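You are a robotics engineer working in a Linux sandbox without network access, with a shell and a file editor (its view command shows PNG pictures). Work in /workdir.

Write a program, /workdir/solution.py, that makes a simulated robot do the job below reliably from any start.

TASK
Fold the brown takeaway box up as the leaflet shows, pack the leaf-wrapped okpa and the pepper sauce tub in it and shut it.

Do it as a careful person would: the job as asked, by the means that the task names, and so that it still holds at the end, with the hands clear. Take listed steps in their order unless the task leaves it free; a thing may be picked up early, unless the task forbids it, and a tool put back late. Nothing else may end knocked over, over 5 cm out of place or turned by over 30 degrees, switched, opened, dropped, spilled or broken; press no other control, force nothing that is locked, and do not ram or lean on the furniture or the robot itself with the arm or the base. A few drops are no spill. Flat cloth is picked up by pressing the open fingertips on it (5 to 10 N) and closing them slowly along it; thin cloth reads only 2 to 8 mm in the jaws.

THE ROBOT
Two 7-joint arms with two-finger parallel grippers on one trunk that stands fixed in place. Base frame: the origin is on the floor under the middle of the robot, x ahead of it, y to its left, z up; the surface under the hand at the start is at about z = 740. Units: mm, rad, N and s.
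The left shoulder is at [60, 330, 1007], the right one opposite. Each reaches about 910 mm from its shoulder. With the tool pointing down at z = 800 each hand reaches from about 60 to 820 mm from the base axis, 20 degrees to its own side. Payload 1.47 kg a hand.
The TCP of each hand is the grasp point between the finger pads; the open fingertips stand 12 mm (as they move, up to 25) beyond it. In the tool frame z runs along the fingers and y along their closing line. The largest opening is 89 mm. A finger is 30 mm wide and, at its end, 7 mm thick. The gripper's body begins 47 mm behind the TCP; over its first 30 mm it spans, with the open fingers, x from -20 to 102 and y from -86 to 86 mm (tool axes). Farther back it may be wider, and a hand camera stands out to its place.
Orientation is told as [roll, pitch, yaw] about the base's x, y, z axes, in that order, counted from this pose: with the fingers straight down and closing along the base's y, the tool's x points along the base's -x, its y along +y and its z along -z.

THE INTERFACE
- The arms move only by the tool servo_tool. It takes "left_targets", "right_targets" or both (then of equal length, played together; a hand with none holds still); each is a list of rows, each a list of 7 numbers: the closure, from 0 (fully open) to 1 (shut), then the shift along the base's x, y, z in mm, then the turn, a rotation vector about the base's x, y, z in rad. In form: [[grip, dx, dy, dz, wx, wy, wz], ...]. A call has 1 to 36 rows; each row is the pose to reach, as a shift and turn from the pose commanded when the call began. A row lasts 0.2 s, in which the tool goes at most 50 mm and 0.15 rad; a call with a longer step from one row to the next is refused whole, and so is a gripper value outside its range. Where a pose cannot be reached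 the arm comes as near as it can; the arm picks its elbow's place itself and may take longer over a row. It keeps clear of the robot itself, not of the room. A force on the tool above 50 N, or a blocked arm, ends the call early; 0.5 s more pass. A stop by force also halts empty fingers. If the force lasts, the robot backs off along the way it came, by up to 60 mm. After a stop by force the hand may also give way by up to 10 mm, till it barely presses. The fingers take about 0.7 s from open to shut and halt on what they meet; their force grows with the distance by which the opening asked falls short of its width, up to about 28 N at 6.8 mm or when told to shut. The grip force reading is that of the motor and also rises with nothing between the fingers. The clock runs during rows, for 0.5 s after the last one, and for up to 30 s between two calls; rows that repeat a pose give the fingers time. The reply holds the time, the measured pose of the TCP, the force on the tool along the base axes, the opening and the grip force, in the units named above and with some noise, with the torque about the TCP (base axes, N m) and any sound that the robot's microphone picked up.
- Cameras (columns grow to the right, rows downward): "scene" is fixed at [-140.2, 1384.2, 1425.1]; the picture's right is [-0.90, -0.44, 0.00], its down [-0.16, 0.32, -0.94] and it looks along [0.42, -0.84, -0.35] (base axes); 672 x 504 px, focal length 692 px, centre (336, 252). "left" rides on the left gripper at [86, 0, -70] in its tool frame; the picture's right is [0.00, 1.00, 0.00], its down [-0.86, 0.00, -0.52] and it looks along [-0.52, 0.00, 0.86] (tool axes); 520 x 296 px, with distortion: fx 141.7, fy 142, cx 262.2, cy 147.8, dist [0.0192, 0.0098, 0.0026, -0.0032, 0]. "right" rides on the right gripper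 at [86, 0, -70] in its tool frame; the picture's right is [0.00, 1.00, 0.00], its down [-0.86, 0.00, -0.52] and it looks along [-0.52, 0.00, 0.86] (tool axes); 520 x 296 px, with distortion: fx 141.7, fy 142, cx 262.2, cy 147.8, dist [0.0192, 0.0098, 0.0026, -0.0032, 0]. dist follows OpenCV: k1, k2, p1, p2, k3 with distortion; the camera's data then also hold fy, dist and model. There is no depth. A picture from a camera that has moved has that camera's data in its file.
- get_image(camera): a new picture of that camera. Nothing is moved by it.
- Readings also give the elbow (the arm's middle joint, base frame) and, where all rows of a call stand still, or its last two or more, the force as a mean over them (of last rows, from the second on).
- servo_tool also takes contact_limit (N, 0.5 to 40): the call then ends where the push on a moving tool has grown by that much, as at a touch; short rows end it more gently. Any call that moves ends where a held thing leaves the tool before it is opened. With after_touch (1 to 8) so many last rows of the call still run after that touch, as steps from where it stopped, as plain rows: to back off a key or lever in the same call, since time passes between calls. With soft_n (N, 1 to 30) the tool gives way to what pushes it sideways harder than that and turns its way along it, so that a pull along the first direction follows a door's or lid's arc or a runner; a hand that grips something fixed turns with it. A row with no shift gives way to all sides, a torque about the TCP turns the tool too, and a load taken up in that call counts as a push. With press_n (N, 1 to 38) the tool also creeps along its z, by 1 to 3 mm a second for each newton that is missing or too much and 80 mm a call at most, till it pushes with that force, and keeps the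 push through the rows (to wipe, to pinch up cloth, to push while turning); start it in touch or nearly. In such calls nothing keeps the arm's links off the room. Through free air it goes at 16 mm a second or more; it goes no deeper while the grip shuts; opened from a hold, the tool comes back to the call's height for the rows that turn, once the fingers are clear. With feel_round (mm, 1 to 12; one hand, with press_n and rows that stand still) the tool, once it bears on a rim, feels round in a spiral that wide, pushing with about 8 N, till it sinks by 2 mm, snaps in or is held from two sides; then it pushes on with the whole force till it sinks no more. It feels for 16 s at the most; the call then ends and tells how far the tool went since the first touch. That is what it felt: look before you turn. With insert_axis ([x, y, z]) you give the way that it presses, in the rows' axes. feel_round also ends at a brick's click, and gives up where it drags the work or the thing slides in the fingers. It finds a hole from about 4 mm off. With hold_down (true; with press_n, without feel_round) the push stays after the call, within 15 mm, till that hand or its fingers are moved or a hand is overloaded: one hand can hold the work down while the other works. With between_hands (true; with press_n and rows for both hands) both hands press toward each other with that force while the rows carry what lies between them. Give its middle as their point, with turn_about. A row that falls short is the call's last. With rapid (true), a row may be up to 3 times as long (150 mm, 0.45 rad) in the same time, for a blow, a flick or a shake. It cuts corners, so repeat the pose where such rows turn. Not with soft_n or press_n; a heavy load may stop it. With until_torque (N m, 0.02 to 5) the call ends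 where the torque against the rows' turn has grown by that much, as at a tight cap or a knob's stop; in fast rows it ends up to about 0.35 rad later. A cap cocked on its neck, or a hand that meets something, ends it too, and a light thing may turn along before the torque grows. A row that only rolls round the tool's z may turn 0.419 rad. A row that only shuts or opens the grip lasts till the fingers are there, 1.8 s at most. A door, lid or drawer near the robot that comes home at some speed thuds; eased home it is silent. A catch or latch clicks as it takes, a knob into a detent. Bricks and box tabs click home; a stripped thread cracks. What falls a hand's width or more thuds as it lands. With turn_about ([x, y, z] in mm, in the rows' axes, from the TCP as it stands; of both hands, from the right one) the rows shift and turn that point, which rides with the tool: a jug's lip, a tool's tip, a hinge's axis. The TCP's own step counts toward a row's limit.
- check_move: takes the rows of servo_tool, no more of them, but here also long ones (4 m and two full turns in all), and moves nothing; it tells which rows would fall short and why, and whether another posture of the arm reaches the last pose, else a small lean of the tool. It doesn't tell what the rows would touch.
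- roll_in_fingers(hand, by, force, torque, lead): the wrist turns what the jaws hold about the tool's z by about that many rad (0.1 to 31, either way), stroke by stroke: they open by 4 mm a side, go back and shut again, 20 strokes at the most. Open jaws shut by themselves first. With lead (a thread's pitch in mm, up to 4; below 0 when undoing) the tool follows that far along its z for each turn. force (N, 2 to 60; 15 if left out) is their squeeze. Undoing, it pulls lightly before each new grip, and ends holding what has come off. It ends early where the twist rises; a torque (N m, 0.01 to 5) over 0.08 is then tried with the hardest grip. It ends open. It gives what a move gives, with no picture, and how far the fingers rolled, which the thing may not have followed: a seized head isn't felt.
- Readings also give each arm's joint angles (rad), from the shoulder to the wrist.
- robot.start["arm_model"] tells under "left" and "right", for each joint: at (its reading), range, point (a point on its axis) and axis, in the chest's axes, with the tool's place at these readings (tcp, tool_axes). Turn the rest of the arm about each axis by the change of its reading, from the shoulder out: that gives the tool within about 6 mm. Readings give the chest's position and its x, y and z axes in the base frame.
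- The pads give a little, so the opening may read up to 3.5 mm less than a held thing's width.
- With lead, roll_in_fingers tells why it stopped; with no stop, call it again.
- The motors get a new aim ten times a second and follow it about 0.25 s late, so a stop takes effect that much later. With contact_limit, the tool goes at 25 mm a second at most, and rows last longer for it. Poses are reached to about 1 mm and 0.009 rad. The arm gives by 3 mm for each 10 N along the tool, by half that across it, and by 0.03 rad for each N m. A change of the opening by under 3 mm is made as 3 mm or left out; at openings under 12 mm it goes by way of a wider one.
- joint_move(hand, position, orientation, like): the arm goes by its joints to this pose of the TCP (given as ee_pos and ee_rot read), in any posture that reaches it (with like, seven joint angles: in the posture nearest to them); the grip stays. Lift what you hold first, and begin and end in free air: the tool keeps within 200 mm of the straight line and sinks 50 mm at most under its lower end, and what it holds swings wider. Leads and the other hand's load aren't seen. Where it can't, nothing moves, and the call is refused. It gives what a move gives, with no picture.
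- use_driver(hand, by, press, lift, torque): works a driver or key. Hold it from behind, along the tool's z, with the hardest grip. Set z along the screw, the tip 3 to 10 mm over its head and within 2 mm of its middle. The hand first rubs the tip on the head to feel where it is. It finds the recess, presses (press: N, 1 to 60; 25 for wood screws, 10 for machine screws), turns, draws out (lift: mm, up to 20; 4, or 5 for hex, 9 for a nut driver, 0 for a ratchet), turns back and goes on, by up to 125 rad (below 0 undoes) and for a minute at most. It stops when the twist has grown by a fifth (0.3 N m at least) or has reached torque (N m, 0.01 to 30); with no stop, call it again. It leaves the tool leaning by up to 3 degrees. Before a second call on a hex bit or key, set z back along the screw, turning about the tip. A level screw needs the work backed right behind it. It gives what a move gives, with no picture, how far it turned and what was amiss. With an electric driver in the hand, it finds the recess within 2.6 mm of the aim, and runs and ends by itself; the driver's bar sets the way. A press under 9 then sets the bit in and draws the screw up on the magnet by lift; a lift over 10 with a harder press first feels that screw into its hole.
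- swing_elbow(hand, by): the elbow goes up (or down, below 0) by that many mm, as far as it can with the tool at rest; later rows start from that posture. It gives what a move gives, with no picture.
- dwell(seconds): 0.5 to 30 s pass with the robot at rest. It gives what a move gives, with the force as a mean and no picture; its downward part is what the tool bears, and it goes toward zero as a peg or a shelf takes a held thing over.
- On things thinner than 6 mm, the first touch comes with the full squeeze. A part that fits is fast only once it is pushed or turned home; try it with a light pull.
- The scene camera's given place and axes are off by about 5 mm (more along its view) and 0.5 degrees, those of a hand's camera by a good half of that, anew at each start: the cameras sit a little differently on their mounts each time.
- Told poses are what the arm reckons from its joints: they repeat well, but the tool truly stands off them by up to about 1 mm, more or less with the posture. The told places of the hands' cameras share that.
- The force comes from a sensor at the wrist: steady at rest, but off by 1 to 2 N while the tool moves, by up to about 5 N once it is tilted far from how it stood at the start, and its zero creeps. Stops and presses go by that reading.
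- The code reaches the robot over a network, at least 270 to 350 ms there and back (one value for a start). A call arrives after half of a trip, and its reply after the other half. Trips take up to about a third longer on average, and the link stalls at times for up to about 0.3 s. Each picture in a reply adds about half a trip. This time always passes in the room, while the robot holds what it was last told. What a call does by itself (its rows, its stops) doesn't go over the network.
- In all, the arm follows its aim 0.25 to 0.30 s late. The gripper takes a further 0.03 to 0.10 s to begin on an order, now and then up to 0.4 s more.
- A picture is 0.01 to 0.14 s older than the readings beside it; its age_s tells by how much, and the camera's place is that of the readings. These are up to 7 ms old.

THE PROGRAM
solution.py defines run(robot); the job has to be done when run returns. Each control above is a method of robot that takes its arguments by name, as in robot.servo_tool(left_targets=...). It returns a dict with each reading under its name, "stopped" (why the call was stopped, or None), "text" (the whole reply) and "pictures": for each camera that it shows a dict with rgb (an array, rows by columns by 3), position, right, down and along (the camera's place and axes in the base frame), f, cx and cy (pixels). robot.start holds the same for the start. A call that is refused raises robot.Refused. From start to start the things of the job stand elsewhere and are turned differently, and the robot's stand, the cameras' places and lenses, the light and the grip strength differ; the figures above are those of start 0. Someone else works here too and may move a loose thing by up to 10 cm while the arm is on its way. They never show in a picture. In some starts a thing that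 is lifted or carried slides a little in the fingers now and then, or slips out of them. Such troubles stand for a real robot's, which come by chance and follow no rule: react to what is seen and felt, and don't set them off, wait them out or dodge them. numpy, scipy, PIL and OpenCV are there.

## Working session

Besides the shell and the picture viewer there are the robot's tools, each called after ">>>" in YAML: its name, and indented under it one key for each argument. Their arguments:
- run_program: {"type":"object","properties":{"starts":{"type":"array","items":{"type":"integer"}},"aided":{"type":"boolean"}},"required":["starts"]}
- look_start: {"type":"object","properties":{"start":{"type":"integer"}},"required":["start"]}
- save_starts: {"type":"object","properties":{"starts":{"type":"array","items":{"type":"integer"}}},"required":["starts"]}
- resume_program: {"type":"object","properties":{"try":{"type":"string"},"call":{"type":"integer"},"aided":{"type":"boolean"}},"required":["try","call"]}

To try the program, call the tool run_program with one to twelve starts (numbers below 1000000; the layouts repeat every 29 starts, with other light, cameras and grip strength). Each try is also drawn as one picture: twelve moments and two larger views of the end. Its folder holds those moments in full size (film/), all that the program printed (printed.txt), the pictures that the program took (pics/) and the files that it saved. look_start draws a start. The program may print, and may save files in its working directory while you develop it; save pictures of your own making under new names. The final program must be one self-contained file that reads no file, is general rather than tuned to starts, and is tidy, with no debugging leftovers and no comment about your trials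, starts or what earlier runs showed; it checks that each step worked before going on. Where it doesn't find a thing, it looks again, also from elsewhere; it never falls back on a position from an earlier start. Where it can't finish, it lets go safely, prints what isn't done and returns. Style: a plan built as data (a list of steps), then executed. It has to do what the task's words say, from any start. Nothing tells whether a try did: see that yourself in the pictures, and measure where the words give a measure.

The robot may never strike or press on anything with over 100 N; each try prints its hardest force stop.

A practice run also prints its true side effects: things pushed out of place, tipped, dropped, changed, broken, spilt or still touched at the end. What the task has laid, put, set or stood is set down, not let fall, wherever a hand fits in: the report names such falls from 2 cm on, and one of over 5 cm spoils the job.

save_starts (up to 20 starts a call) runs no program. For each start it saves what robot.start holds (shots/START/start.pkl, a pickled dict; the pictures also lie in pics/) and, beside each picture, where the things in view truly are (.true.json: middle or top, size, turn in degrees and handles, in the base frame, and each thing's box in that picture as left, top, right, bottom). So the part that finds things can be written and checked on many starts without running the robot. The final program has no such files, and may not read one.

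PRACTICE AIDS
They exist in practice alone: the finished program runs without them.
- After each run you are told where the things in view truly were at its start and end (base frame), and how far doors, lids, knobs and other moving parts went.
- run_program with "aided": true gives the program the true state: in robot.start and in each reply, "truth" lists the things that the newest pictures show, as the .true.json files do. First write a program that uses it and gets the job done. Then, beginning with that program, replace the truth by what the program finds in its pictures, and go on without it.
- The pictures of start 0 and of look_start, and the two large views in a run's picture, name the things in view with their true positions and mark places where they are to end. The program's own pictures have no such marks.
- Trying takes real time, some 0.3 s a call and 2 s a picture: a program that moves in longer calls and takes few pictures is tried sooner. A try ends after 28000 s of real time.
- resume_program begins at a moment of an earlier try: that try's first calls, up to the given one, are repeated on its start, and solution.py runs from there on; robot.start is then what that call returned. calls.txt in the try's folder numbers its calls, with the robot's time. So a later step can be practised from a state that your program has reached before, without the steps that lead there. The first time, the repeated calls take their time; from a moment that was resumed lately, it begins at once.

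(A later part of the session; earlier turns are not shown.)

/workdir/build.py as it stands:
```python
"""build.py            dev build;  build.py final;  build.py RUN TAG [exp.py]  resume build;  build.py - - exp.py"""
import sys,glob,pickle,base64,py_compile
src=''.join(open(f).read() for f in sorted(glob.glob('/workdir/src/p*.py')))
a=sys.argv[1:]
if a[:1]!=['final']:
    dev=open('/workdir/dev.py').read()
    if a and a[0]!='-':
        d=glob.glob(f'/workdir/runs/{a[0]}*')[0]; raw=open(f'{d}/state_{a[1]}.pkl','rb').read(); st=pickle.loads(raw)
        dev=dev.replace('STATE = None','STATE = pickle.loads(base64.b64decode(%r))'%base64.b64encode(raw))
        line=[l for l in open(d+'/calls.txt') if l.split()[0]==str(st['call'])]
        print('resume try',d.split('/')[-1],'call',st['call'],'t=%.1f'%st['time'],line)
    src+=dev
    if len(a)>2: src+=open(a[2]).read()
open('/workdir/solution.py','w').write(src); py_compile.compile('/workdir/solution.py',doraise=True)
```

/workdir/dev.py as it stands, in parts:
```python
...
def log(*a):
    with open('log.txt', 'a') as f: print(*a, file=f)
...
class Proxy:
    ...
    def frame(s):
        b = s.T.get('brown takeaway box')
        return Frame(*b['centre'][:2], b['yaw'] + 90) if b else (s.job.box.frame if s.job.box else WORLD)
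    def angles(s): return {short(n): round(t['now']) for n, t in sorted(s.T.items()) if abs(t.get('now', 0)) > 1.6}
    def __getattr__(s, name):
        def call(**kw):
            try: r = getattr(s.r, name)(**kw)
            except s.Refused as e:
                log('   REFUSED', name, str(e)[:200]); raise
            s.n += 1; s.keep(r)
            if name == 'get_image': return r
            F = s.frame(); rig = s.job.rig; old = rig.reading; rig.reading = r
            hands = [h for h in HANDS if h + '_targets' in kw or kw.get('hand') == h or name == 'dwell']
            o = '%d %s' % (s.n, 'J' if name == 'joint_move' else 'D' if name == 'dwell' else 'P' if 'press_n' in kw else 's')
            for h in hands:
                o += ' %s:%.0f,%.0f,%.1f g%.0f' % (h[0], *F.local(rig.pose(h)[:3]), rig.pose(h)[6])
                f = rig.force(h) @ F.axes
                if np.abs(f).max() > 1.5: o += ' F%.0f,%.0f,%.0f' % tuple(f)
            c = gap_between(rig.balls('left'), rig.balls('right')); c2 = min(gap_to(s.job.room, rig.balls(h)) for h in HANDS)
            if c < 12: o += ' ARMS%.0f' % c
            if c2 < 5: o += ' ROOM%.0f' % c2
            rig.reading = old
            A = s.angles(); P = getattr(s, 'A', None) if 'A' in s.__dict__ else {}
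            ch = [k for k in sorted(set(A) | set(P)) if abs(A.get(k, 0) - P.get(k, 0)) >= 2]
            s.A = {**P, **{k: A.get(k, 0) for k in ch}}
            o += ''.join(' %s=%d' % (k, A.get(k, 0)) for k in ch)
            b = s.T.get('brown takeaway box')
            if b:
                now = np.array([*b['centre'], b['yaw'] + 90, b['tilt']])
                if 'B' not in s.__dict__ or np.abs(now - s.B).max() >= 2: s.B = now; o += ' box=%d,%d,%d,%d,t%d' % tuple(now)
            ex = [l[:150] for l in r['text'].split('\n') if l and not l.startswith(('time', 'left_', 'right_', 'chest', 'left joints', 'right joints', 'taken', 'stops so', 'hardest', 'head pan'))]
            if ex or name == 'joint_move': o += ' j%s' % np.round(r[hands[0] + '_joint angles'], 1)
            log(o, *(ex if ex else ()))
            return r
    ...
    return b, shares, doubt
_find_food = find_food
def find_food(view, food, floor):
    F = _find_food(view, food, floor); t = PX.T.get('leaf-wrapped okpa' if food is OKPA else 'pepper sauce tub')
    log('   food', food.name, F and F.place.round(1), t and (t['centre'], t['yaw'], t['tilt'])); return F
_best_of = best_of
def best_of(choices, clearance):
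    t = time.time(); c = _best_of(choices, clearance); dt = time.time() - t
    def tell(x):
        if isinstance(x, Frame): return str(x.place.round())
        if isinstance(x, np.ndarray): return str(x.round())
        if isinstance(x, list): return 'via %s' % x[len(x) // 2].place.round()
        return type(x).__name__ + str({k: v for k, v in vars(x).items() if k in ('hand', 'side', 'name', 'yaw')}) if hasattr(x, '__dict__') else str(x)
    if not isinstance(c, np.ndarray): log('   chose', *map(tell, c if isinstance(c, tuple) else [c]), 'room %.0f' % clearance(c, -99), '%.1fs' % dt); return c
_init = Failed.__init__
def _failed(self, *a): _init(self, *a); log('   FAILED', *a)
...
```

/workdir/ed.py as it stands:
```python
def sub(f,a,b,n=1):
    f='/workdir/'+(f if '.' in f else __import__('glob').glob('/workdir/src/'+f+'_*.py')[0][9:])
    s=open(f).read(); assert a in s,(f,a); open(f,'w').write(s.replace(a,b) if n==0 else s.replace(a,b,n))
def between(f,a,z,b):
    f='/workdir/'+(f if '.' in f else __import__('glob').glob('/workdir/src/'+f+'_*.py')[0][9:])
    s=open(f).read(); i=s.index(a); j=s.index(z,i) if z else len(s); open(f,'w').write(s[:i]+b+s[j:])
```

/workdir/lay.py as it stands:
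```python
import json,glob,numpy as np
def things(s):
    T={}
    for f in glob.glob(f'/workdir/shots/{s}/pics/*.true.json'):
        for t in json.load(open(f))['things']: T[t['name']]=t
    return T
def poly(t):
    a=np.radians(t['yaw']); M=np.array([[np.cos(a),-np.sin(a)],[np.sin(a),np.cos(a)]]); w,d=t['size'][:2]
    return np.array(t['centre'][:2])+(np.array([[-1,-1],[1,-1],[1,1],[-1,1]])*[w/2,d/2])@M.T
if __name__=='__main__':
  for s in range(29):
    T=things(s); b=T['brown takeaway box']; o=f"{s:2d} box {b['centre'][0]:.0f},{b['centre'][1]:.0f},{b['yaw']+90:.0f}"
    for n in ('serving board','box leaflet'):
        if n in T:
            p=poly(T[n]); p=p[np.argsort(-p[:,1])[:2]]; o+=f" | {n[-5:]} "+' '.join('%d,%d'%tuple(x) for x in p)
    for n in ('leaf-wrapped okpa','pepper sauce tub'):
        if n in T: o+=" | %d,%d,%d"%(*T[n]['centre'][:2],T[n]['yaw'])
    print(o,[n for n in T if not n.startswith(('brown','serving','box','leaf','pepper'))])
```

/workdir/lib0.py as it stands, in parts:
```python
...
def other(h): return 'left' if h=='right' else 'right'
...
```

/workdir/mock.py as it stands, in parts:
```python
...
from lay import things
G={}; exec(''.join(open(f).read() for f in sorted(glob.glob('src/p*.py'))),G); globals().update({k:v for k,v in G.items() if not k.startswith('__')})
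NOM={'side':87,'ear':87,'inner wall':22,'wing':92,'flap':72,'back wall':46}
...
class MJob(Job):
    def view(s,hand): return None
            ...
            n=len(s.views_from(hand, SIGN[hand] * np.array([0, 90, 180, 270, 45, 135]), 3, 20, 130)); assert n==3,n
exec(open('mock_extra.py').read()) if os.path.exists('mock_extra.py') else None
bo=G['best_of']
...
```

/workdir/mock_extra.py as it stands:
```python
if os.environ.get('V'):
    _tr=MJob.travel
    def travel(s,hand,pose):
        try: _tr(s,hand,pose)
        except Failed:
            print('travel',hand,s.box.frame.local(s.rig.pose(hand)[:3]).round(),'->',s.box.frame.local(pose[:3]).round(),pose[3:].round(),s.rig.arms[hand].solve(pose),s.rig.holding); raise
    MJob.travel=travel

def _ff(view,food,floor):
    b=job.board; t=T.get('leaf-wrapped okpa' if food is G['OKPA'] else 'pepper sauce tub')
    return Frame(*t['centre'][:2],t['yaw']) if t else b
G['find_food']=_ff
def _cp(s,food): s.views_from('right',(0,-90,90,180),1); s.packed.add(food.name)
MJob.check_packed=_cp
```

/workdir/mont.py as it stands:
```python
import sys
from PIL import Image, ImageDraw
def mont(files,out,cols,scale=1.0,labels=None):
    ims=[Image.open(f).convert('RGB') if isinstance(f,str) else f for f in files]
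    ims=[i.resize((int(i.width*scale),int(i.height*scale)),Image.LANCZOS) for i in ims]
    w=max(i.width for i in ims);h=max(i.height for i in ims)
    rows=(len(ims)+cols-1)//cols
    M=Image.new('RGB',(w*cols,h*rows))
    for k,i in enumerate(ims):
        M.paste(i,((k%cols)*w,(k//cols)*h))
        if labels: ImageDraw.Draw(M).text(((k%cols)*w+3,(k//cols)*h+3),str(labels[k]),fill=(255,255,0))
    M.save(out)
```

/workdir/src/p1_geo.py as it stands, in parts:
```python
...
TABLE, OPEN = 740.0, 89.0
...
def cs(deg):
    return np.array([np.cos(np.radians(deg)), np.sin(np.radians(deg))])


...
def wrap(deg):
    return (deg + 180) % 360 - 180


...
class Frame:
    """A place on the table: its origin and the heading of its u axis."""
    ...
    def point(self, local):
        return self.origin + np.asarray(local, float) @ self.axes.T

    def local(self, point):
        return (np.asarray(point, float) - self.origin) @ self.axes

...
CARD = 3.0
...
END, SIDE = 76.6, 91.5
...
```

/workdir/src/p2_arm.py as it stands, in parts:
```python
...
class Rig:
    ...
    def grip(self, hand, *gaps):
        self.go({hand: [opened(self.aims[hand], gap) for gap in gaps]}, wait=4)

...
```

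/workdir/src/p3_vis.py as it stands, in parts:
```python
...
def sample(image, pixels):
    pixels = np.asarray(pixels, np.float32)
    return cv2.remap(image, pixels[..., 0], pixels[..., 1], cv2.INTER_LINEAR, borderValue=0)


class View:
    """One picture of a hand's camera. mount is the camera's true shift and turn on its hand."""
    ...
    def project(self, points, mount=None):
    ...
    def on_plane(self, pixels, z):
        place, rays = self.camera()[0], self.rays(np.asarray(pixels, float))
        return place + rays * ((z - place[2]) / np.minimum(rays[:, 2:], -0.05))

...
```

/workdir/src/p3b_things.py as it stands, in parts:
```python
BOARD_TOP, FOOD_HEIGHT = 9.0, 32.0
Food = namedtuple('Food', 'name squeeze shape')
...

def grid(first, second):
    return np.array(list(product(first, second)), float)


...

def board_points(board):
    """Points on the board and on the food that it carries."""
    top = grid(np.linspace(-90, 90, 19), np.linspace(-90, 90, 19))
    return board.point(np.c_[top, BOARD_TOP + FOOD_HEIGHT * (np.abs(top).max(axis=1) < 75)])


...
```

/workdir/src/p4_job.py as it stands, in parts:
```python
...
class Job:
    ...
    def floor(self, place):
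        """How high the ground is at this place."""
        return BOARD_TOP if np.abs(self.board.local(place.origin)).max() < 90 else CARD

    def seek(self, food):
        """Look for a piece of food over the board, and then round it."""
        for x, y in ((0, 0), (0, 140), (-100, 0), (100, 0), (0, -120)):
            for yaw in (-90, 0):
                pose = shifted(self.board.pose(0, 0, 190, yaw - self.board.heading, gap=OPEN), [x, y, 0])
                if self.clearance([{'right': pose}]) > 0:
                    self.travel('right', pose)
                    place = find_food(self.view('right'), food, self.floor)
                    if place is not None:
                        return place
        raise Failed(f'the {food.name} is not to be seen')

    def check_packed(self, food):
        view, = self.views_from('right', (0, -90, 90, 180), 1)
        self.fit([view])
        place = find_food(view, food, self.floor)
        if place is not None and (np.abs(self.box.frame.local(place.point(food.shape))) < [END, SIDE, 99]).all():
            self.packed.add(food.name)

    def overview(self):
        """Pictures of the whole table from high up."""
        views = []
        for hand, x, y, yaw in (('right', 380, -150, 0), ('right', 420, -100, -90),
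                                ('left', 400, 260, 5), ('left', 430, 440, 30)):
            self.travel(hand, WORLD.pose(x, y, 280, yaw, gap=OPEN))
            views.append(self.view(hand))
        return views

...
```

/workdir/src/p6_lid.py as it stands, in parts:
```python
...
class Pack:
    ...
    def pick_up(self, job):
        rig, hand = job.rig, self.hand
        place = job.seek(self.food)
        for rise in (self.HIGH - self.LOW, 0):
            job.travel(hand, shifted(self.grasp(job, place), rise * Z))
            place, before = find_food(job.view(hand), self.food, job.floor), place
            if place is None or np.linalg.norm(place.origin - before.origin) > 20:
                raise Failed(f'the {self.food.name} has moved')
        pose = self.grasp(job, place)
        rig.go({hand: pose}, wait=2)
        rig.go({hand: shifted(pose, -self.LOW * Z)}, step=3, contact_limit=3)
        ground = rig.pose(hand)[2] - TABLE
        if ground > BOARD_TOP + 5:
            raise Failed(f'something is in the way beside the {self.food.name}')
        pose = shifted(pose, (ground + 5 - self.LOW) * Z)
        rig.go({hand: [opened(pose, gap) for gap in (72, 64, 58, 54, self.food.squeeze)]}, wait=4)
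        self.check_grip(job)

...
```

```bash
cd /workdir && ./L | cut -c1-180
```

```text
/workdir/runs/051_start20/
== step 4 raise the back wall call 195 t=472 {'FW': 89, 'IW': 95, 'LBE': 87, 'LFE': 90, 'LS': 89, 'RBE': 88, 'RFE': 90, 'RS': 89, 'WT': 84}
   chose [430. 110.  50.] TipTray{'hand': 'left', 'side': 'left', 'yaw': 0} room 15 0.0s
   chose via [459. 157.  30.] Pinch{'hand': 'left', 'side': 'left', 'yaw': 180} room 15 0.0s
196 J l:0,95,138.5 g89 FW=89 IW=95 LBE=87 LFE=90 LS=89 RBE=88 RFE=90 RS=89 WT=84 box=486,206,741,9,t0 j[-1.6  0.5  1.8  2.3 -0.6  1.   0.7]
197 s l:0,93,127.4 g44
   fit l err 1.5,-2.0,0.1 share [0.98] doubt 0.5 
199 s l:1,89,17.7 g44
200 s l:0,91,18.2 g3 box=487,204,742,9,t0
201 s l:1,91,18.5 g3 box=428,110,743,50,t0
202 s l:0,90,19.3 g24
203 s l:0,92,130.3 g24
   fit l err -0.9,-1.6,-0.4 share [0.91] doubt 0.5 
205 J l:-25,94,120.0 g24 j[-1.1  0.6  2.1  2.6 -1.   1.3 -0.7]
206 s l:-25,95,121.4 g44
   fit l err -0.8,-1.6,-0.4 share [0.99] doubt 0.4 
208 s l:25,91,24.3 g44
209 s l:24,91,24.3 g3 F1,1,4
210 s l:23,91,53.8 g3 F0,0,3 BW=90 LBE=90 RBE=90 box=476,167,820,49,t90
211 D l:23,91,53.7 g3 F0,0,3 r:-272,-201,290.5 g0
212 s l:34,91,54.8 g3 BW=46 LBE=86 RBE=88 box=442,127,797,49,t46
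213 s l:36,91,54.4 g24 BW=42 box=440,125,793,49,t42
214 s l:51,93,130.5 g24
215 J l:65,-1,157.1 g24 j[-1.2  0.4  1.6  2.2 -0.5  1.1  1.6]
216 s l:65,-2,170.4 g89
   fit l err -21.8,-2.4,0.2 share [1.] doubt 0.9  B 42/42 BW 42/42
== step 5 fold the left wing call 217 t=535 {'BW': 42, 'FW': 89, 'IW': 95, 'LBE': 86, 'LFE': 90, 'LS': 89, 'RBE': 88, 'RFE': 90, 'RS': 89, 'WT': 84}
   chose [427. 107.  49.] FoldFlap{'hand': 'left', 'yaw': 180, 'name': 'left wing'} room 15 0.0s
218 J l:178,114,113.6 g89 j[-1.7  0.5  1.7  2.4 -0.6  0.8  1.3]
219 s l:178,112,101.2 g44
220 J r:159,-51,117.6 g0 j[ 0.6  0.8  0.3  1.4 -0.7  0.6  0.4]
   fit lr err -20.8,-0.2,0.0 share [0.81 0.96] doubt 0.6 
223 s r:159,-51,11.1 g0
224 P r:162,-51,9.1 g0 F-15,-0,31
225 P r:162,-51,9.3 g0 F-6,0,30
   fit l err -20.4,-2.7,0.1 share [0.92] doubt 0.8 
227 s l:179,111,6.7 g44
228 s l:179,111,2.7 g44
229 s l:179,111,2.7 g44 F2,-1,2
230 P l:178,101,17.3 g46 F0,10,-0 LLW=22
231 s l:179,119,20.3 g44 LLW=5
232 s l:180,112,7.1 g44
233 s l:180,111,2.7 g44
234 s l:180,111,2.7 g44 F1,-0,2
235 P l:180,92,30.7 g44 F1,3,-3 LLW=48
236 s l:180,114,32.7 g44 LLW=21
237 s l:179,91,24.7 g45 F1,7,2 LLW=49
238 s l:179,36,24.1 g44 F0,2,3 LLW=163
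239 D l:179,35,24.2 g44 F1,2,2 r:162,-50,9.3 g0 F-5,-0,29
240 s l:179,71,37.3 g44 LLW=97
241 s l:178,78,130.0 g44
242 s r:141,-45,100.2 g0 box=433,119,791,49,t41
243 J r:-207,-203,289.7 g0 j[ 1.1 -0.2 -0.6  2.  -0.1  1.3 -1.1]
244 J l:114,-5,158.3 g44 j[-1.1  0.4  1.5  2.1 -0.5  1.1  1.5]
245 s l:113,-4,170.2 g89
   fit l err -19.5,-2.0,0.4 share [0.92] doubt 1.1  LW 100/97
== step 6 fold the flap call 246 t=605 {'BW': 41, 'FW': 89, 'IW': 95, 'LBE': 86, 'LFE': 90, 'LLW': 97, 'LS': 89, 'RBE': 88, 'RFE': 90, 'RS': 89, 'WT': 84}
   chose [440. 110.  85.] FoldFlap{'hand': 'left', 'yaw': 90, 'name': 'flap'} room 15 0.0s
   chose via [431. 106.  67.] Pinch{'hand': 'left', 'side': 'left', 'yaw': 180} room 15 0.0s
247 J l:9,94,185.2 g89 j[-1.8  0.7  2.3  2.5 -0.5  1.1  1.8]
248 s l:9,95,173.4 g44
   fit l err -19.2,-2.3,0.4 share [0.89] doubt 0.9 
250 s l:9,91,63.5 g44
251 s l:10,91,63.9 g3 F-0,0,3
252 s l:8,91,63.8 g3 BW=40 box=440,131,793,84,t40
253 s l:9,90,64.4 g24 box=439,131,791,84,t40
254 s l:8,92,129.6 g24
   fit l err -19.0,-0.2,-0.4 share [0.9] doubt 1.2 
256 J l:277,-2,100.6 g24 j[-1.8  0.5  1.6  2.3 -0.5  0.9  0.1]
257 s l:277,-3,101.9 g44
258 J r:131,-2,111.0 g0 j[ 0.6  0.7  0.5  1.4 -0.2  0.7 -2. ]
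   fit lr err -19.4,-0.4,-0.2 share [0.84 0.8 ] doubt 0.7 
261 s r:131,-1,5.7 g0
262 P r:131,-0,2.8 g0 F-12,6,30 box=441,134,791,84,t40
263 P r:131,-0,2.8 g0 F-4,2,30
   fit l err -19.0,-1.3,-0.0 share [0.9] doubt 0.8 
265 s l:277,-0,7.1 g44
266 s l:277,-1,2.9 g44 F1,1,2
267 P l:266,-1,21.6 g46 F9,-0,1 LF=28
268 s l:284,-1,21.3 g44 LF=9
269 s l:276,-1,6.6 g44
270 s l:276,-2,2.9 g44
271 s l:277,-2,2.7 g44 F-0,-0,4
272 P l:255,-1,30.8 g44 F3,-2,-1 LF=53
273 s l:277,-2,31.7 g44 LF=24
274 s l:255,-1,24.5 g45 F4,0,-0 LF=52
275 s l:214,-2,39.1 g44 F3,2,2 LF=126
276 D l:213,-2,38.8 g44 F2,1,2 r:131,-1,2.8 g0 F-4,2,30
277 s l:244,-1,31.7 g44 LF=75
278 s l:248,-1,129.8 g44
279 s r:115,2,102.9 g0 BW=38 box=439,126,789,84,t39
280 J r:115,2,260.2 g0 j[ 0.5  0.6  0.6  1.3 -0.2  1.  -2. ]
281 J r:-293,-42,289.7 g0 j[ 1.  -0.2 -0.6  2.  -0.1  1.3 -1.1]
282 J l:163,-2,159.0 g44 j[-1.7  0.5  2.   2.3 -0.6  1.1  2. ]
283 s l:163,-2,169.1 g89
   fit l err -18.3,-1.1,0.1 share [0.97] doubt 1.0  F 75/75
== step 7 fold the right wing call 284 t=696 {'BW': 38, 'FW': 90, 'IW': 95, 'LBE': 86, 'LFE': 90, 'LLW': 97, 'LS': 89, 'LF': 75, 'RBE': 87, 'RFE': 90, 'RS': 89, 'WT': 84}
   chose [438. 108.  84.] FoldFlap{'hand': 'left', 'yaw': 180, 'name': 'right wing'} room 15 0.0s
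285 J l:187,-115,113.4 g89 j[-0.8  0.6  1.1  1.9 -0.6  1.1  1.9]
286 s l:187,-115,102.0 g44
287 J r:182,44,110.0 g0 j[ 0.7  0.8  0.4  1.3 -0.2  0.8 -1.9]
   fit lr err -18.7,-0.1,0.0 share [0.93 0.96] doubt 0.5 
290 s r:181,46,6.9 g0
291 P r:183,45,2.8 g0 F-14,6,30 box=440,128,789,84,t39
292 P r:183,45,2.8 g0 F-6,3,30
   fit l err -19.0,-1.4,0.1 share [0.99] doubt 0.8 
294 s l:186,-115,6.7 g44
295 s l:186,-116,3.0 g44
296 s l:186,-115,2.8 g44
297 s l:186,-115,2.7 g44 F2,-0,3
298 P l:186,-102,21.3 g45 F0,-10,-0 RLW=27
299 s l:186,-121,19.8 g44 RLW=9
300 s l:187,-116,7.2 g44
301 s l:187,-116,2.7 g44 F-1,0,2
302 P l:188,-91,31.3 g44 F1,-4,-2 RLW=54
303 s l:187,-115,32.4 g44 RLW=24
304 s l:186,-92,25.3 g44 F-1,-4,-1 RLW=52
305 s l:186,-39,25.1 g44 F-0,-2,4 RLW=158
306 D l:187,-38,25.0 g44 F0,-1,3 r:184,45,2.8 g0 F-4,2,30 RLW=160
307 s l:186,-73,37.7 g44 RLW=96
308 s l:186,-80,129.4 g44
309 s r:163,49,101.8 g0 box=440,122,789,84,t38
310 J r:-290,-40,290.1 g0 j[ 1.  -0.2 -0.6  2.  -0.1  1.3 -1.1]
311 J l:115,-1,158.4 g44 j[-1.6  0.5  1.9  2.3 -0.5  1.1  2.1]
312 s l:116,-1,170.0 g89
   fit l err -18.2,-0.1,0.2 share [0.97] doubt 0.9  RW 98/96
== step 8 set the tray down call 313 t=766 {'BW': 38, 'FW': 90, 'IW': 95, 'LBE': 86, 'LFE': 90, 'LLW': 97, 'LS': 89, 'LF': 75, 'RBE': 87, 'RFE': 90, 'RLW': 96, 'RS': 89, 'WT': 84}
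   chose [438. 104.  84.] TipTray{'hand': 'left', 'side': 'left', 'yaw': 0} room 15 0.0s
314 J l:86,96,158.9 g89 j[-2.2  0.8  2.3  2.8 -0.1  0.8 -1.4]
315 s l:81,96,148.8 g44
   fit l err -16.5,-0.3,0.6 share [0.97] doubt 0.5 
317 s l:32,93,51.0 g44
318 s l:32,91,50.9 g3
319 s l:23,92,23.7 g3 box=438,107,743,84,t1
320 s l:23,92,23.8 g24 box=438,107,741,84,t0
321 s l:14,94,129.9 g24
322 J l:84,0,157.2 g24 j[-1.4  0.5  1.9  2.3 -0.5  1.1  2.2]
323 s l:84,-0,169.8 g89
   fit l err -1.9,-1.2,0.5 share [0.89] doubt 0.7  BW 38/38
== step 9 pack the okpa call 324 t=797 {'BW': 38, 'FW': 90, 'IW': 95, 'LBE': 86, 'LFE': 90, 'LLW': 97, 'LS': 89, 'LF': 75, 'RBE': 87, 'RFE': 90, 'RLW': 96, 'RS': 89, 'WT': 84}
   chose [439. 105.  84.] Pack{'hand': 'right', 'yaw': 90} room 15 0.0s
325 J l:365,-4,292.4 g89 j[-2.   0.5  1.9  1.9 -0.5  1.4  0.1]
326 s l:365,-3,279.9 g0
327 J r:-239,61,177.9 g0 j[ 1.1 -0.4 -0.4  2.5 -0.2  1.  -0.8]
328 s r:-238,61,190.0 g89
   food okpa [366.5 -87.4 155.1] ([367.0, -87.0, 765.0], -25.0, 1)
File "solution.py", line 1426, in do File "solution.py", line 1292, in run File "solution.py", line 1271, in pick_up File "solution.py", line 69, in shifted r: unsupported operand 
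== end call 329 t=806 {'BW': 38, 'FW': 90, 'IW': 95, 'LBE': 86, 'LFE': 90, 'LLW': 97, 'LS': 89, 'LF': 75, 'RBE': 87, 'RFE': 90, 'RLW': 96, 'RS': 89, 'WT': 84}
```

```bash
cd /workdir && python3 - <<'E'
from ed import *
sub('dev.py',"'%.1fs' % dt); return c","'%.1fs' % dt)\n    return c")
sub('dev.py',"return Frame(*b['centre'][:2], b['yaw'] + 90) if b","return Frame(*b['centre'][:2] - END * (1 - cs(b['tilt'])[0]) * cs(b['yaw'] + 90), b['yaw'] + 90) if b")
sub('dev.py',"now = np.array([*b['centre'], b['yaw'] + 90, b['tilt']])","now = np.array([*F.place, b['tilt']])")
sub('dev.py',"box=%d,%d,%d,%d,t%d","box=%d,%d,%d,t%d")
sub('dev.py',"            if ex or name == 'joint_move': o +=","            if 'truth' in r and name != 'joint_move':\n                for n, k in (('leaf-wrapped okpa', 'OK'), ('pepper sauce tub', 'TUB')):\n                    t = s.T.get(n)\n                    if t and np.abs(np.subtract(t['centre'], s.__dict__.get(k, 0))).max() >= 2: s.__dict__[k] = t['centre']; o += ' %s=%d,%d,%d,y%d,t%d' % (k, *F.local(t['centre']), wrap(t['yaw'] - F.heading), t['tilt'])\n            if ex or name == 'joint_move': o +=")
E
python3 build.py 051 9
```

```text
resume try 051_start20 call 324 t=796.6 ['324 797.1 s get_image\n']
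```

>>> resume_program:
  try: "051_start20"
  call: 324
  aided: true

```text
start 20: the program ran to its end; ended at 866 s after 32 calls; force stops 0; side effects: none; picture: runs/052_start20/film.png
truly, at the start (base frame, mm): brown takeaway box middle [411.0, 222.0, 741.0], turned -59.0 degrees; leaf-wrapped okpa middle [367.0, -87.0, 765.0], turned -25.0 degrees; brown takeaway box inside top [412.0, 223.0, 743.0], turned -59.0 degrees; pepper sauce tub middle [326.0, -164.0, 764.0], turned -28.0 degrees; serving board middle [347.0, -124.0, 744.0], turned -28.0 degrees; brown takeaway box right front ear middle [383.0, 69.0, 741.0], turned to -0.0 degrees (shut 90.0, open 0.0); box leaflet middle [703.0, -167.0, 873.0], turned -86.0 degrees; brown takeaway box right side middle [471.0, 122.0, 741.0], turned to 0.0 degrees (shut 90.0, open 0.0); brown takeaway box front wall middle [323.0, 170.0, 741.0], turned to -0.0 degrees (shut 90.0, open 0.0); brown takeaway box back wall middle [498.0, 275.0, 741.0], turned to -0.0 degrees (shut 90.0, open 0.0); brown takeaway box left side middle [350.0, 322.0, 741.0], turned to 0.0 degrees (shut 90.0, open 0.0); brown takeaway box wall top middle [299.0, 155.0, 741.0], turned to -0.0 degrees (shut 90.0, open 0.0); brown takeaway box left front ear middle [263.0, 269.0, 741.0], turned to -0.0 degrees (shut 90.0, open 0.0); brown takeaway box left back ear middle [437.0, 374.0, 741.0], turned to 0.0 degrees (shut 90.0, open 0.0); brown takeaway box inner wall middle [275.0, 140.0, 741.0], turned to -0.0 degrees (shut 90.0, open 0.0); brown takeaway box right back ear middle [557.0, 175.0, 741.0], turned to 0.0 degrees (shut 90.0, open 0.0)
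truly, at the end (base frame, mm): brown takeaway box middle [438.0, 107.0, 741.0], turned -6.0 degrees; leaf-wrapped okpa middle [444.0, 138.0, 759.0], turned -6.0 degrees; brown takeaway box inside top [438.0, 109.0, 743.0], turned -6.0 degrees; pepper sauce tub middle [326.0, -164.0, 764.0], turned -28.0 degrees; serving board middle [347.0, -124.0, 744.0], turned -28.0 degrees; brown takeaway box lid flap middle [460.0, 327.0, 879.0], turned to 74.6 degrees (shut 90.0, open 0.0); brown takeaway box wall top middle [431.0, 34.0, 792.0], turned to 83.7 degrees (shut 90.0, open 0.0); brown takeaway box front wall middle [430.0, 31.0, 767.0], turned to 89.5 degrees (shut 90.0, open 0.0); brown takeaway box inner wall middle [431.0, 38.0, 768.0], turned to 95.4 degrees (shut 90.0, open 0.0); brown takeaway box left side middle [346.0, 116.0, 767.0], turned to 88.9 degrees (shut 90.0, open 0.0); brown takeaway box lid middle [455.0, 279.0, 816.0], turned to -0.5 degrees (shut 90.0, open 0.0); brown takeaway box right lid wing middle [539.0, 261.0, 833.0], turned to 95.5 degrees (shut 90.0, open 0.0); brown takeaway box left lid wing middle [370.0, 278.0, 833.0], turned to 97.1 degrees (shut 90.0, open 0.0); brown takeaway box right side middle [529.0, 98.0, 767.0], turned to 88.9 degrees (shut 90.0, open 0.0); brown takeaway box left back ear middle [382.0, 188.0, 767.0], turned to 86.0 degrees (shut 90.0, open 0.0); box leaflet middle [703.0, -167.0, 873.0], turned -86.0 degrees
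truly, parts that move: brown takeaway box right front ear turns from 90 (shut) to 0 (open) degrees: -0 at the start, -0 to 89.6 on the way, 89.6 at the end; brown takeaway box right side turns from 90 (shut) to 0 (open) degrees: 0 at the start, 0 to 89 on the way, 88.9 at the end; brown takeaway box front wall turns from 90 (shut) to 0 (open) degrees: -0 at the start, -0 to 89.5 on the way, 89.5 at the end; brown takeaway box back wall turns from 90 (shut) to 0 (open) degrees: -0 at the start, -0.5 to 89.8 on the way, 38.2 at the end; brown takeaway box left side turns from 90 (shut) to 0 (open) degrees: 0 at the start, 0 to 89 on the way, 88.9 at the end; brown takeaway box wall top turns from 90 (shut) to 0 (open) degrees: -0 at the start, -0 to 84.2 on the way, 83.7 at the end; brown takeaway box left front ear turns from 90 (shut) to 0 (open) degrees: -0 at the start, -0 to -0 on the way, -0 at the end; brown takeaway box left back ear turns from 90 (shut) to 0 (open) degrees: 0 at the start, 0 to 89.6 on the way, 86 at the end
t=865 {'BW': 38, 'FW': 90, 'IW': 95, 'LBE': 86, 'LFE': 90, 'LLW': 97, 'LS': 89, 'LF': 75, 'RBE': 87, 'RFE': 90, 'RLW': 96, 'RS': 89, 'WT': 84}
```

```bash
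cd /workdir && ./L | cut -c1-180
```

```text
/workdir/runs/052_start20/
== step 9 pack the okpa call 324 t=797 {'BW': 38, 'FW': 90, 'IW': 95, 'LBE': 86, 'LFE': 90, 'LLW': 97, 'LS': 89, 'LF': 75, 'RBE': 87, 'RFE': 90, 'RLW': 96, 'RS': 89, 'WT': 84}
   chose [439. 105.  84.] Pack{'hand': 'right', 'yaw': 90} room 15 0.0s
325 J l:365,-4,292.7 g89 BW=38 FW=90 IW=95 LBE=86 LF=75 LFE=90 LLW=97 LS=89 RBE=87 RFE=90 RLW=96 RS=89 WT=84 box=438,107,84,t0 j[-2.   0.5  1.9  1.9 -0.5  1.4  0.1]
326 s l:366,-3,279.1 g0 OK=-200,50,25,y-109,t1 TUB=-281,83,24,y-112,t0
327 J r:-238,62,178.0 g0 j[ 1.1 -0.4 -0.4  2.5 -0.2  1.  -0.8]
328 s r:-240,62,190.2 g89
   food okpa [366.3 -87.9 155.3] ([367.0, -87.0, 765.0], -25.0, 1)
330 J r:-239,62,260.1 g89 j[ 0.2 -0.4  0.3  2.3  0.2  1.3 -1.1]
331 J r:-202,50,131.0 g89 j[-1.3  0.4  2.   2.4 -0.4  0.9  1.4]
332 s r:-201,52,124.9 g72
   food okpa [365.4 -85.4 155.7] ([367.0, -87.0, 765.0], -25.0, 1)
334 J r:-199,52,62.1 g72 j[-0.9  0.3  1.5  2.5 -0.5  0.7  1.5]
   food okpa [364.5 -84.6 155.8] ([367.0, -87.0, 765.0], -25.0, 1)
336 s r:-198,52,62.1 g72
337 s r:-198,53,9.1 g72 F1,1,2 ROOM-7 j[-0.5  0.4  1.1  2.5 -0.7  0.6  1.6] stopped in row 20 (right hand): the force on the tool changed by as much as was asked; the commanded pos
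338 s r:-199,53,13.4 g50 ROOM-3
339 s r:28,-1,79.6 g50 OK=27,-5,91,y-90,t1
   fit r err 1.5,0.6,0.2 share [0.79] doubt 1.2 
341 s r:32,1,80.0 g50 OK=31,-2,92,y-91,t1
342 s r:32,1,6.7 g50 OK=31,-2,19,y-90,t1 j[ 0.2  0.9  0.8  1.6 -0.8  1.   1.4] stopped in row 26 (right hand): the force on the tool changed by as much as was asked; the commanded 
343 s r:32,1,6.7 g61
344 s r:32,1,130.2 g61
345 J r:17,-0,161.2 g61 j[ 0.4  0.5  0.7  1.6 -0.3  1.2  2.8]
346 s r:16,1,170.0 g89
   fit r err -1.5,0.5,0.2 share [0.98] doubt 0.6 
   food okpa [444.2 139.5 173.5] ([444.0, 138.0, 759.0], -6.0, 1)
== step 10 pack the sauce tub call 347 t=848 {'BW': 38, 'FW': 90, 'IW': 95, 'LBE': 86, 'LFE': 90, 'LLW': 97, 'LS': 89, 'LF': 75, 'RBE': 87, 'RFE': 90, 'RLW': 96, 'RS': 89, 'WT': 84
   chose [437. 106.  84.] Pack{'hand': 'right', 'yaw': 180} room 15 0.0s
348 J r:-238,61,189.7 g89 j[ 1.  -0.4 -0.4  2.5 -0.2  1.  -0.8]
   food sauce tub None ([326.0, -164.0, 764.0], -28.0, 0)
350 J r:-239,61,189.8 g89 j[ 1.1 -0.4 -0.4  2.5 -0.2  1.  -2.4]
   food sauce tub [ 324.9 -164.3   89.8] ([326.0, -164.0, 764.0], -28.0, 0)
352 J r:-282,84,131.0 g89 j[ 0.2 -0.5  0.4  2.7  0.2  0.9 -1.1]
353 s r:-281,84,125.2 g72
   food sauce tub [ 324.8 -164.4  166.8] ([326.0, -164.0, 764.0], -28.0, 0)
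355 J r:-282,84,62.0 g72 j[ 1.1 -0.3 -0.6  2.8 -0.3  0.6 -0.7]
   food sauce tub None ([326.0, -164.0, 764.0], -28.0, 0)
   FAILED the sauce tub has moved
File "solution.py", line 1435, in run File "solution.py", line 1523, in do File "solution.py", line 1426, in do File "solution.py", line 1292, in run File "solution.py", line 1274,
== end call 356 t=865 {'BW': 38, 'FW': 90, 'IW': 95, 'LBE': 86, 'LFE': 90, 'LLW': 97, 'LS': 89, 'LF': 75, 'RBE': 87, 'RFE': 90, 'RLW': 96, 'RS': 89, 'WT': 84}
```

```bash
cd /workdir && ls runs/052_start20/pics/*.png; python3 -c "
from mont import mont
import glob
f=sorted(glob.glob('runs/052_start20/pics/*_right.png'))
mont(f[-8:],'v/m.png',2,1.0,[x[-14:] for x in f[-8:]])"
```

```text
runs/052_start20/pics/383_left.png
runs/052_start20/pics/388_right.png
runs/052_start20/pics/392_right.png
runs/052_start20/pics/395_right.png
runs/052_start20/pics/400_right.png
runs/052_start20/pics/407_right.png
runs/052_start20/pics/409_right.png
runs/052_start20/pics/411_right.png
runs/052_start20/pics/415_right.png
runs/052_start20/pics/417_right.png
```

View /workdir/v/m.png

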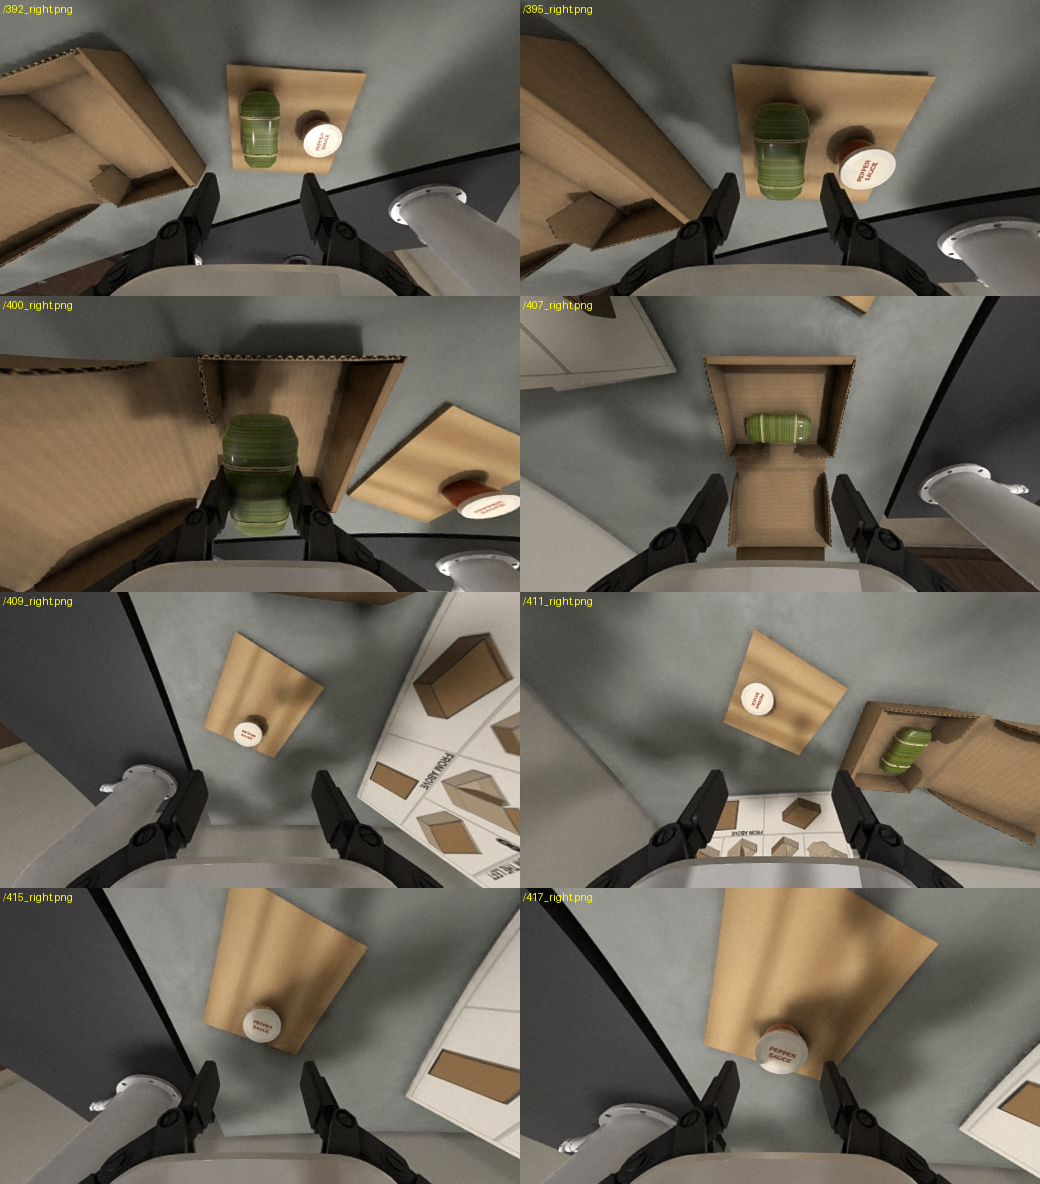

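```bash
cd /workdir && python3 - <<'E'
from ed import *
between('p3b','BOARD_TOP, FOOD','def grid','''BOARD_TOP, FOOD_HEIGHT, FOOD_WIDTH, OKPA_LENGTH = 9.0, 31.0, 53.0, 115.0


''')
between('p3b','def find_food','def board_points','''def loaf_points():
    """Points on the okpa's skin: rounded rings, one above the other."""
    circle = cs(np.arange(0, 360, 10)).T
    ring = np.sign(circle) * np.abs(circle) ** 0.55 * [OKPA_LENGTH / 2, FOOD_WIDTH / 2]
    levels = ((3, 0.85), (10, 0.98), (16, 1), (24, 0.95), (FOOD_HEIGHT, 0.75))
    return np.vstack([np.c_[ring * scale, np.full(len(ring), w)] for w, scale in levels])


def find_okpa(view, floor):
    """The place of the green loaf, or None. floor(place) tells how high the ground is there."""
    mask = ((view.tint > 0.12) & (view.redness < -0.01)) * view.valid
    mask = cv2.morphologyEx(mask.astype(np.uint8), cv2.MORPH_OPEN, np.ones((3, 3)))
    mask = cv2.morphologyEx(mask, cv2.MORPH_CLOSE, np.ones((9, 9)))
    ways = cs(np.arange(0, 360, 10))
    contours = cv2.findContours(mask, cv2.RETR_EXTERNAL, cv2.CHAIN_APPROX_NONE)[0]
    for contour in sorted(contours, key=cv2.contourArea, reverse=True)[:3]:
        rim = view.on_plane(contour[:, 0], TABLE + FOOD_HEIGHT)[:, :2].astype(np.float32)
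        centre, size, heading = cv2.minAreaRect(rim)
        rough = Frame(*centre, heading + 90 * (size[1] > size[0]))
        skin, extent = loaf_points() + floor(rough) * Z, (contour[:, 0] @ ways).max(axis=0) + 0.5
        fit = least_squares(lambda place: (view.project(Frame(*place).point(skin)) @ ways).max(axis=0) - extent,
                            rough.place, loss='soft_l1', max_nfev=20)
        area = cv2.contourArea(cv2.convexHull(view.project(Frame(*fit.x).point(skin)).astype(np.float32)))
        if np.abs(fit.fun).mean() < 0.07 * np.sqrt(area) and cv2.contourArea(contour) > max(150, 0.65 * area):
            return Frame(*fit.x)
    return None


def find_tub(view, floor):
    """The place of the tub, or None: a round white lid of the right size."""
    cell, top = 1.5, TABLE + (CARD + BOARD_TOP) / 2 + FOOD_HEIGHT
    points = np.dstack([*np.indices((300, 300)) - 150, np.zeros((300, 300))]) * cell + view.on_plane([view.centre], top)
    pixels = view.project(points)
    white = cv2.GaussianBlur(sample(np.log(view.light) - np.abs(view.tint), pixels), (0, 0), 1)
    slopes = np.array(np.gradient(white)) * sample(view.valid, pixels) / (np.hypot(*np.gradient(white)) + 0.02)
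    offsets = (np.indices((51, 51)) - 25) * cell
    radius = np.maximum(np.hypot(*offsets), 1)
    ring, disc = np.exp(-((radius - FOOD_WIDTH / 2) / 1.5) ** 2), 1.0 * (radius < FOOD_WIDTH / 2 - 4)
    score = sum(cv2.filter2D(slope, -1, -way * ring / ring.sum()) for slope, way in zip(slopes, offsets / radius))
    score *= cv2.filter2D(sample(np.abs(view.tint), pixels), -1, disc / disc.sum()) < 0.2
    if score.max() < 0.45:
        return None
    pixel = pixels[np.unravel_index(score.argmax(), score.shape)]
    rough = Frame(*view.on_plane([pixel], top)[0, :2], 0)
    return Frame(*view.on_plane([pixel], TABLE + floor(rough) + FOOD_HEIGHT)[0, :2], 0)


# squeeze is the opening to ask of the jaws: the okpa is soft and takes only a light grip.
Food = namedtuple('Food', 'name length squeeze find')
OKPA = Food('okpa', OKPA_LENGTH, 48.5, find_okpa)
TUB = Food('sauce tub', FOOD_WIDTH, 49.0, find_tub)


''')
sub('p4',"find_food(self.view('right'), food, self.floor)","food.find(self.view('right'), self.floor)")
between('p4',"        place = find_food(view, food","    def overview","""        place = food.find(view, self.floor)
        if place is not None:
            ends = self.box.frame.local(place.point(np.outer([-1, 1], X) * (food.length - FOOD_WIDTH) / 2))
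            if (np.abs(ends[:, :2]) < np.array([END, SIDE]) - FOOD_WIDTH / 2 + 3).all():
                self.packed.add(food.name)

""")
sub('p6',"find_food(job.view(hand), self.food, job.floor)","self.food.find(job.view(hand), job.floor)")
between('dev.py','_find_food = find_food','_best_of = best_of',"""def _logged(food, key):
    def find(view, floor):
        F = _finds[key](view, floor); t = PX.T.get(key)
        log('   food', food.name, F and F.place.round(1), t and (t['centre'], t['yaw'], t['tilt'])); return F
    return find
_finds = {'leaf-wrapped okpa': find_okpa, 'pepper sauce tub': find_tub}
_wrapped = {'okpa': _logged(OKPA, 'leaf-wrapped okpa'), 'sauce tub': _logged(TUB, 'pepper sauce tub')}
Food.find = property(lambda s: _wrapped[s.name])
""")
between('mock_extra.py','def _ff','def _cp',"""def _ff(food):
    t=T.get('leaf-wrapped okpa' if food.name=='okpa' else 'pepper sauce tub')
    return Frame(*t['centre'][:2],t['yaw']) if t else job.board
Food.find=property(lambda food: lambda view,floor: _ff(food))
""")
E
cat > t6.py <<'E'
import glob,json,sys
from PIL import Image
from lay import things
exec(''.join(open(f).read() for f in sorted(glob.glob('src/p*.py'))).replace("    if score.max() < 0.45","    global SC; SC=score.max()\n    if score.max() < 0.45"))
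def load(f):
    c=json.load(open(f[:-4]+'.json')); c['rgb']=np.array(Image.open(f).convert('RGB')); return View(c,'right',np.zeros(6),np.array([[0,0,0,1.]]))
for f in sorted(glob.glob('runs/052_start20/pics/*_right.png')):
    v=load(f); a,b=find_okpa(v,lambda p:9),find_tub(v,lambda p:9); print(f[-13:],a and a.place.round(),b and b.place.round(1),round(SC,2))
for s in range(29):
    T=things(s); o=''
    for h in ('right','left'):
        v=load(glob.glob(f'shots/{s}/pics/*_{h}.png')[0])
        for fn,n in ((find_okpa,'leaf-wrapped okpa'),(find_tub,'pepper sauce tub')):
            F=fn(v,lambda p:9); t=T.get(n)
            if t:
                px=v.project(np.array(t['centre'])); vis=sample(v.valid,px[None,None])[0,0]>0.5 and np.abs(v.on_plane([v.centre],775)[0,:2]-t['centre'][:2]).max()<200
                o+=' %s %s'%(h[0]+n[-3:],('MISS' if vis else '-') if F is None else (F.place[:2]-t['centre'][:2]).round())
            else: o+=' ?%s'%(F and F.place.round())
        o+=' %.2f'%SC
    print(s,o)
E
python3 t6.py
```

```text
388_right.png [366. -93. 155.] [ 323.9 -168.1    0. ] 0.9
392_right.png [362. -83. 156.] [ 322.5 -159.7    0. ] 0.91
395_right.png [361. -82. 156.] [ 323.4 -159.5    0. ] 0.89
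400_right.png None [329.3 139.4   0. ] 0.56
407_right.png [445. 142. 174.] None 0.44
409_right.png None [ 324.9 -167.2    0. ] 0.9
411_right.png None [ 329.7 -164.4    0. ] 0.91
415_right.png None [ 324.4 -167.1    0. ] 0.91
417_right.png None [ 322.5 -167.1    0. ] 0.68
0  rkpa MISS rtub [ 0. -2.] 0.90 lkpa - ltub - 0.43
1  rkpa MISS rtub [ 0. -3.] 0.87 lkpa - ltub - 0.32
2  rkpa [ 1. -0.] rtub [-2.  1.] 0.88 lkpa - ltub - 0.29
3  rkpa [4. 1.] rtub [1. 0.] 0.89 lkpa - ltub - 0.38
4  rkpa [-5. -2.] rtub [301.  66.] 0.52 lkpa - ltub - 0.32
5  rkpa [-1.  1.] rtub [-3.  2.] 0.87 lkpa - ltub - 0.43
6  rkpa [-3. -3.] rtub [298. 127.] 0.48 lkpa [-4. -5.] ltub - 0.23
7  rkpa [-1. -5.] rtub [ 0. -4.] 0.92 lkpa - ltub - 0.27
8  rkpa [ 2. -0.] rtub [ 1. -2.] 0.91 lkpa [ 3. -5.] ltub - 0.27
9  rkpa [ 2. -3.] rtub [ 1. -2.] 0.90 lkpa [ -0. -12.] ltub - 0.35
10  rkpa [2. 0.] rtub [-2. -0.] 0.89 lkpa - ltub - 0.41
11  rkpa - rtub [ 1. -0.] 0.67 lkpa - ltub - 0.26
12  rkpa [ 0. -2.] rtub [-2. -1.] 0.89 lkpa - ltub - 0.31
13  rkpa [-2. -1.] rtub [1. 0.] 0.91 lkpa - ltub - 0.33
14  rkpa [-1.  0.] rtub [-2.  2.] 0.91 lkpa - ltub - 0.31
15  rkpa [-4. -4.] rtub [ 368. -124.] 0.47 lkpa - ltub - 0.37
16  rkpa MISS rtub [-1. -1.] 0.88 lkpa [6. 1.] ltub - 0.40
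17  rkpa [3. 3.] rtub [2. 2.] 0.89 lkpa - ltub - 0.25
18  rkpa [ 1. -1.] rtub [-3.  0.] 0.86 lkpa [  1. -10.] ltub - 0.29
19  rkpa [3. 3.] rtub [4. 0.] 0.64 lkpa - ltub - 0.39
20  rkpa [5. 0.] rtub [368.  62.] 0.50 lkpa [  1. -10.] ltub - 0.37
21  rkpa [-2.  2.] rtub [221.  11.] 0.52 lkpa - ltub - 0.29
22  rkpa [1. 3.] rtub [-1.  0.] 0.90 lkpa [5. 1.] ltub - 0.33
23  rkpa [3. 1.] rtub [0. 1.] 0.89 lkpa - ltub - 0.37
24  rkpa - rtub [-0.  3.] 0.61 lkpa - ltub - 0.39
25  rkpa [3. 1.] rtub [2. 2.] 0.91 lkpa [-6. -8.] ltub - 0.42
26  rkpa [ 1. -2.] rtub [-1. -1.] 0.90 lkpa [6. 4.] ltub - 0.42
27  rkpa [-1. -3.] rtub [-1. -2.] 0.91 lkpa [-3. -4.] ltub - 0.28
28  rkpa [-4. -1.] rtub [-5. -2.] 0.89 lkpa - ltub - 0.42
```

```bash
cd /workdir && python3 - <<'E'
from ed import *
between('p3b',"    ring, disc = np.exp","    if score.max()","""    ring = np.exp(-((radius - FOOD_WIDTH / 2) / 1.5) ** 2)
    score = sum(cv2.filter2D(slope, -1, -way * ring / ring.sum()) for slope, way in zip(slopes, offsets / radius))
    letters, rim = (inside / inside.sum() for inside in (radius < 14, np.abs(radius - 21) < 2))
    score *= cv2.filter2D(sample(np.abs(view.tint), pixels), -1, rim) < 0.2
    score *= cv2.filter2D(sample(view.redness - 0.55 * view.tint, pixels), -1, letters - rim) > 0.005
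""")
sub('p3b','a round white lid of the right size.','a round white lid with red letters.')
sub('t6.py',"""global SC; SC=score.max()""","""global SC,RD; SC=score.max(); RD=cv2.filter2D(sample(view.redness - 0.55 * view.tint, pixels), -1, letters - rim).flat[score.argmax()]""")
sub('t6.py',"o+=' %.2f'%SC","o+=' %.2f/%.3f'%(SC,RD)"); sub('t6.py',"round(SC,2)","round(SC,2),round(RD,3)")
E
python3 t6.py | sed 's/lkpa.*ltub//; s/rkpa.*rtub//' | paste - - | cut -c1-150;  python3 -c "
from mont import mont
import glob
mont([glob.glob(f'shots/{s}/pics/*_right.png')[0] for s in (0,1,16,19)],'v/m.png',2,1.0)"
```

```text
388_right.png [366. -93. 155.] [ 323.9 -168.1    0. ] 0.9 0.007	392_right.png [362. -83. 156.] [ 322.5 -159.7    0. ] 0.91 0.005
395_right.png [361. -82. 156.] [ 323.4 -159.5    0. ] 0.89 0.011	400_right.png None [329.3 139.4   0. ] 0.56 0.006
407_right.png [445. 142. 174.] None 0.33 0.005	409_right.png None [ 324.9 -167.2    0. ] 0.9 0.009
411_right.png None [ 329.7 -164.4    0. ] 0.91 0.01	415_right.png None [ 324.4 -167.1    0. ] 0.91 0.009
417_right.png None [ 322.5 -167.1    0. ] 0.68 0.01	0   [ 0. -2.] 0.90/0.007  - 0.30/0.005
1   [ 0. -3.] 0.87/0.008  - 0.16/0.005	2   [-2.  1.] 0.88/0.007  - 0.16/0.005
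3   [1. 0.] 0.89/0.012  - 0.21/0.006	4   - 0.42/0.005  - 0.28/0.005
5   [-3.  2.] 0.87/0.006  - 0.40/0.005	6   - 0.43/0.006  - 0.16/0.005
7   [ 0. -4.] 0.92/0.012  - 0.22/0.005	8   [ 1. -2.] 0.91/0.008  - 0.20/0.007
9   [ 1. -2.] 0.90/0.009  - 0.18/0.005	10   [-2. -0.] 0.89/0.007  - 0.36/0.005
11   [ 1. -0.] 0.67/0.008  - 0.09/0.005	12   [-2. -1.] 0.89/0.008  - 0.16/0.006
13   [1. 0.] 0.91/0.010  - 0.31/0.005	14   [-2.  2.] 0.91/0.011  - 0.23/0.005
15   - 0.37/0.005  - 0.30/0.005	16   [-1. -1.] 0.88/0.008  - 0.32/0.005
17   [2. 2.] 0.89/0.009  - 0.20/0.005	18   [-3.  0.] 0.86/0.007  - 0.27/0.006
19   [4. 0.] 0.64/0.009  - 0.23/0.005	20   - 0.42/0.005  - 0.25/0.005
21   [-2.  5.] 0.46/0.010  - 0.23/0.005	22   [-1.  0.] 0.90/0.011  - 0.22/0.005
23   [0. 1.] 0.89/0.007  - 0.34/0.005	24   [-0.  3.] 0.61/0.010  - 0.27/0.005
25   [2. 2.] 0.91/0.010  - 0.35/0.006	26   [-1. -1.] 0.90/0.009  - 0.30/0.005
27   [-1. -2.] 0.91/0.009  - 0.25/0.005	28   [-5. -2.] 0.89/0.010  - 0.39/0.005
```

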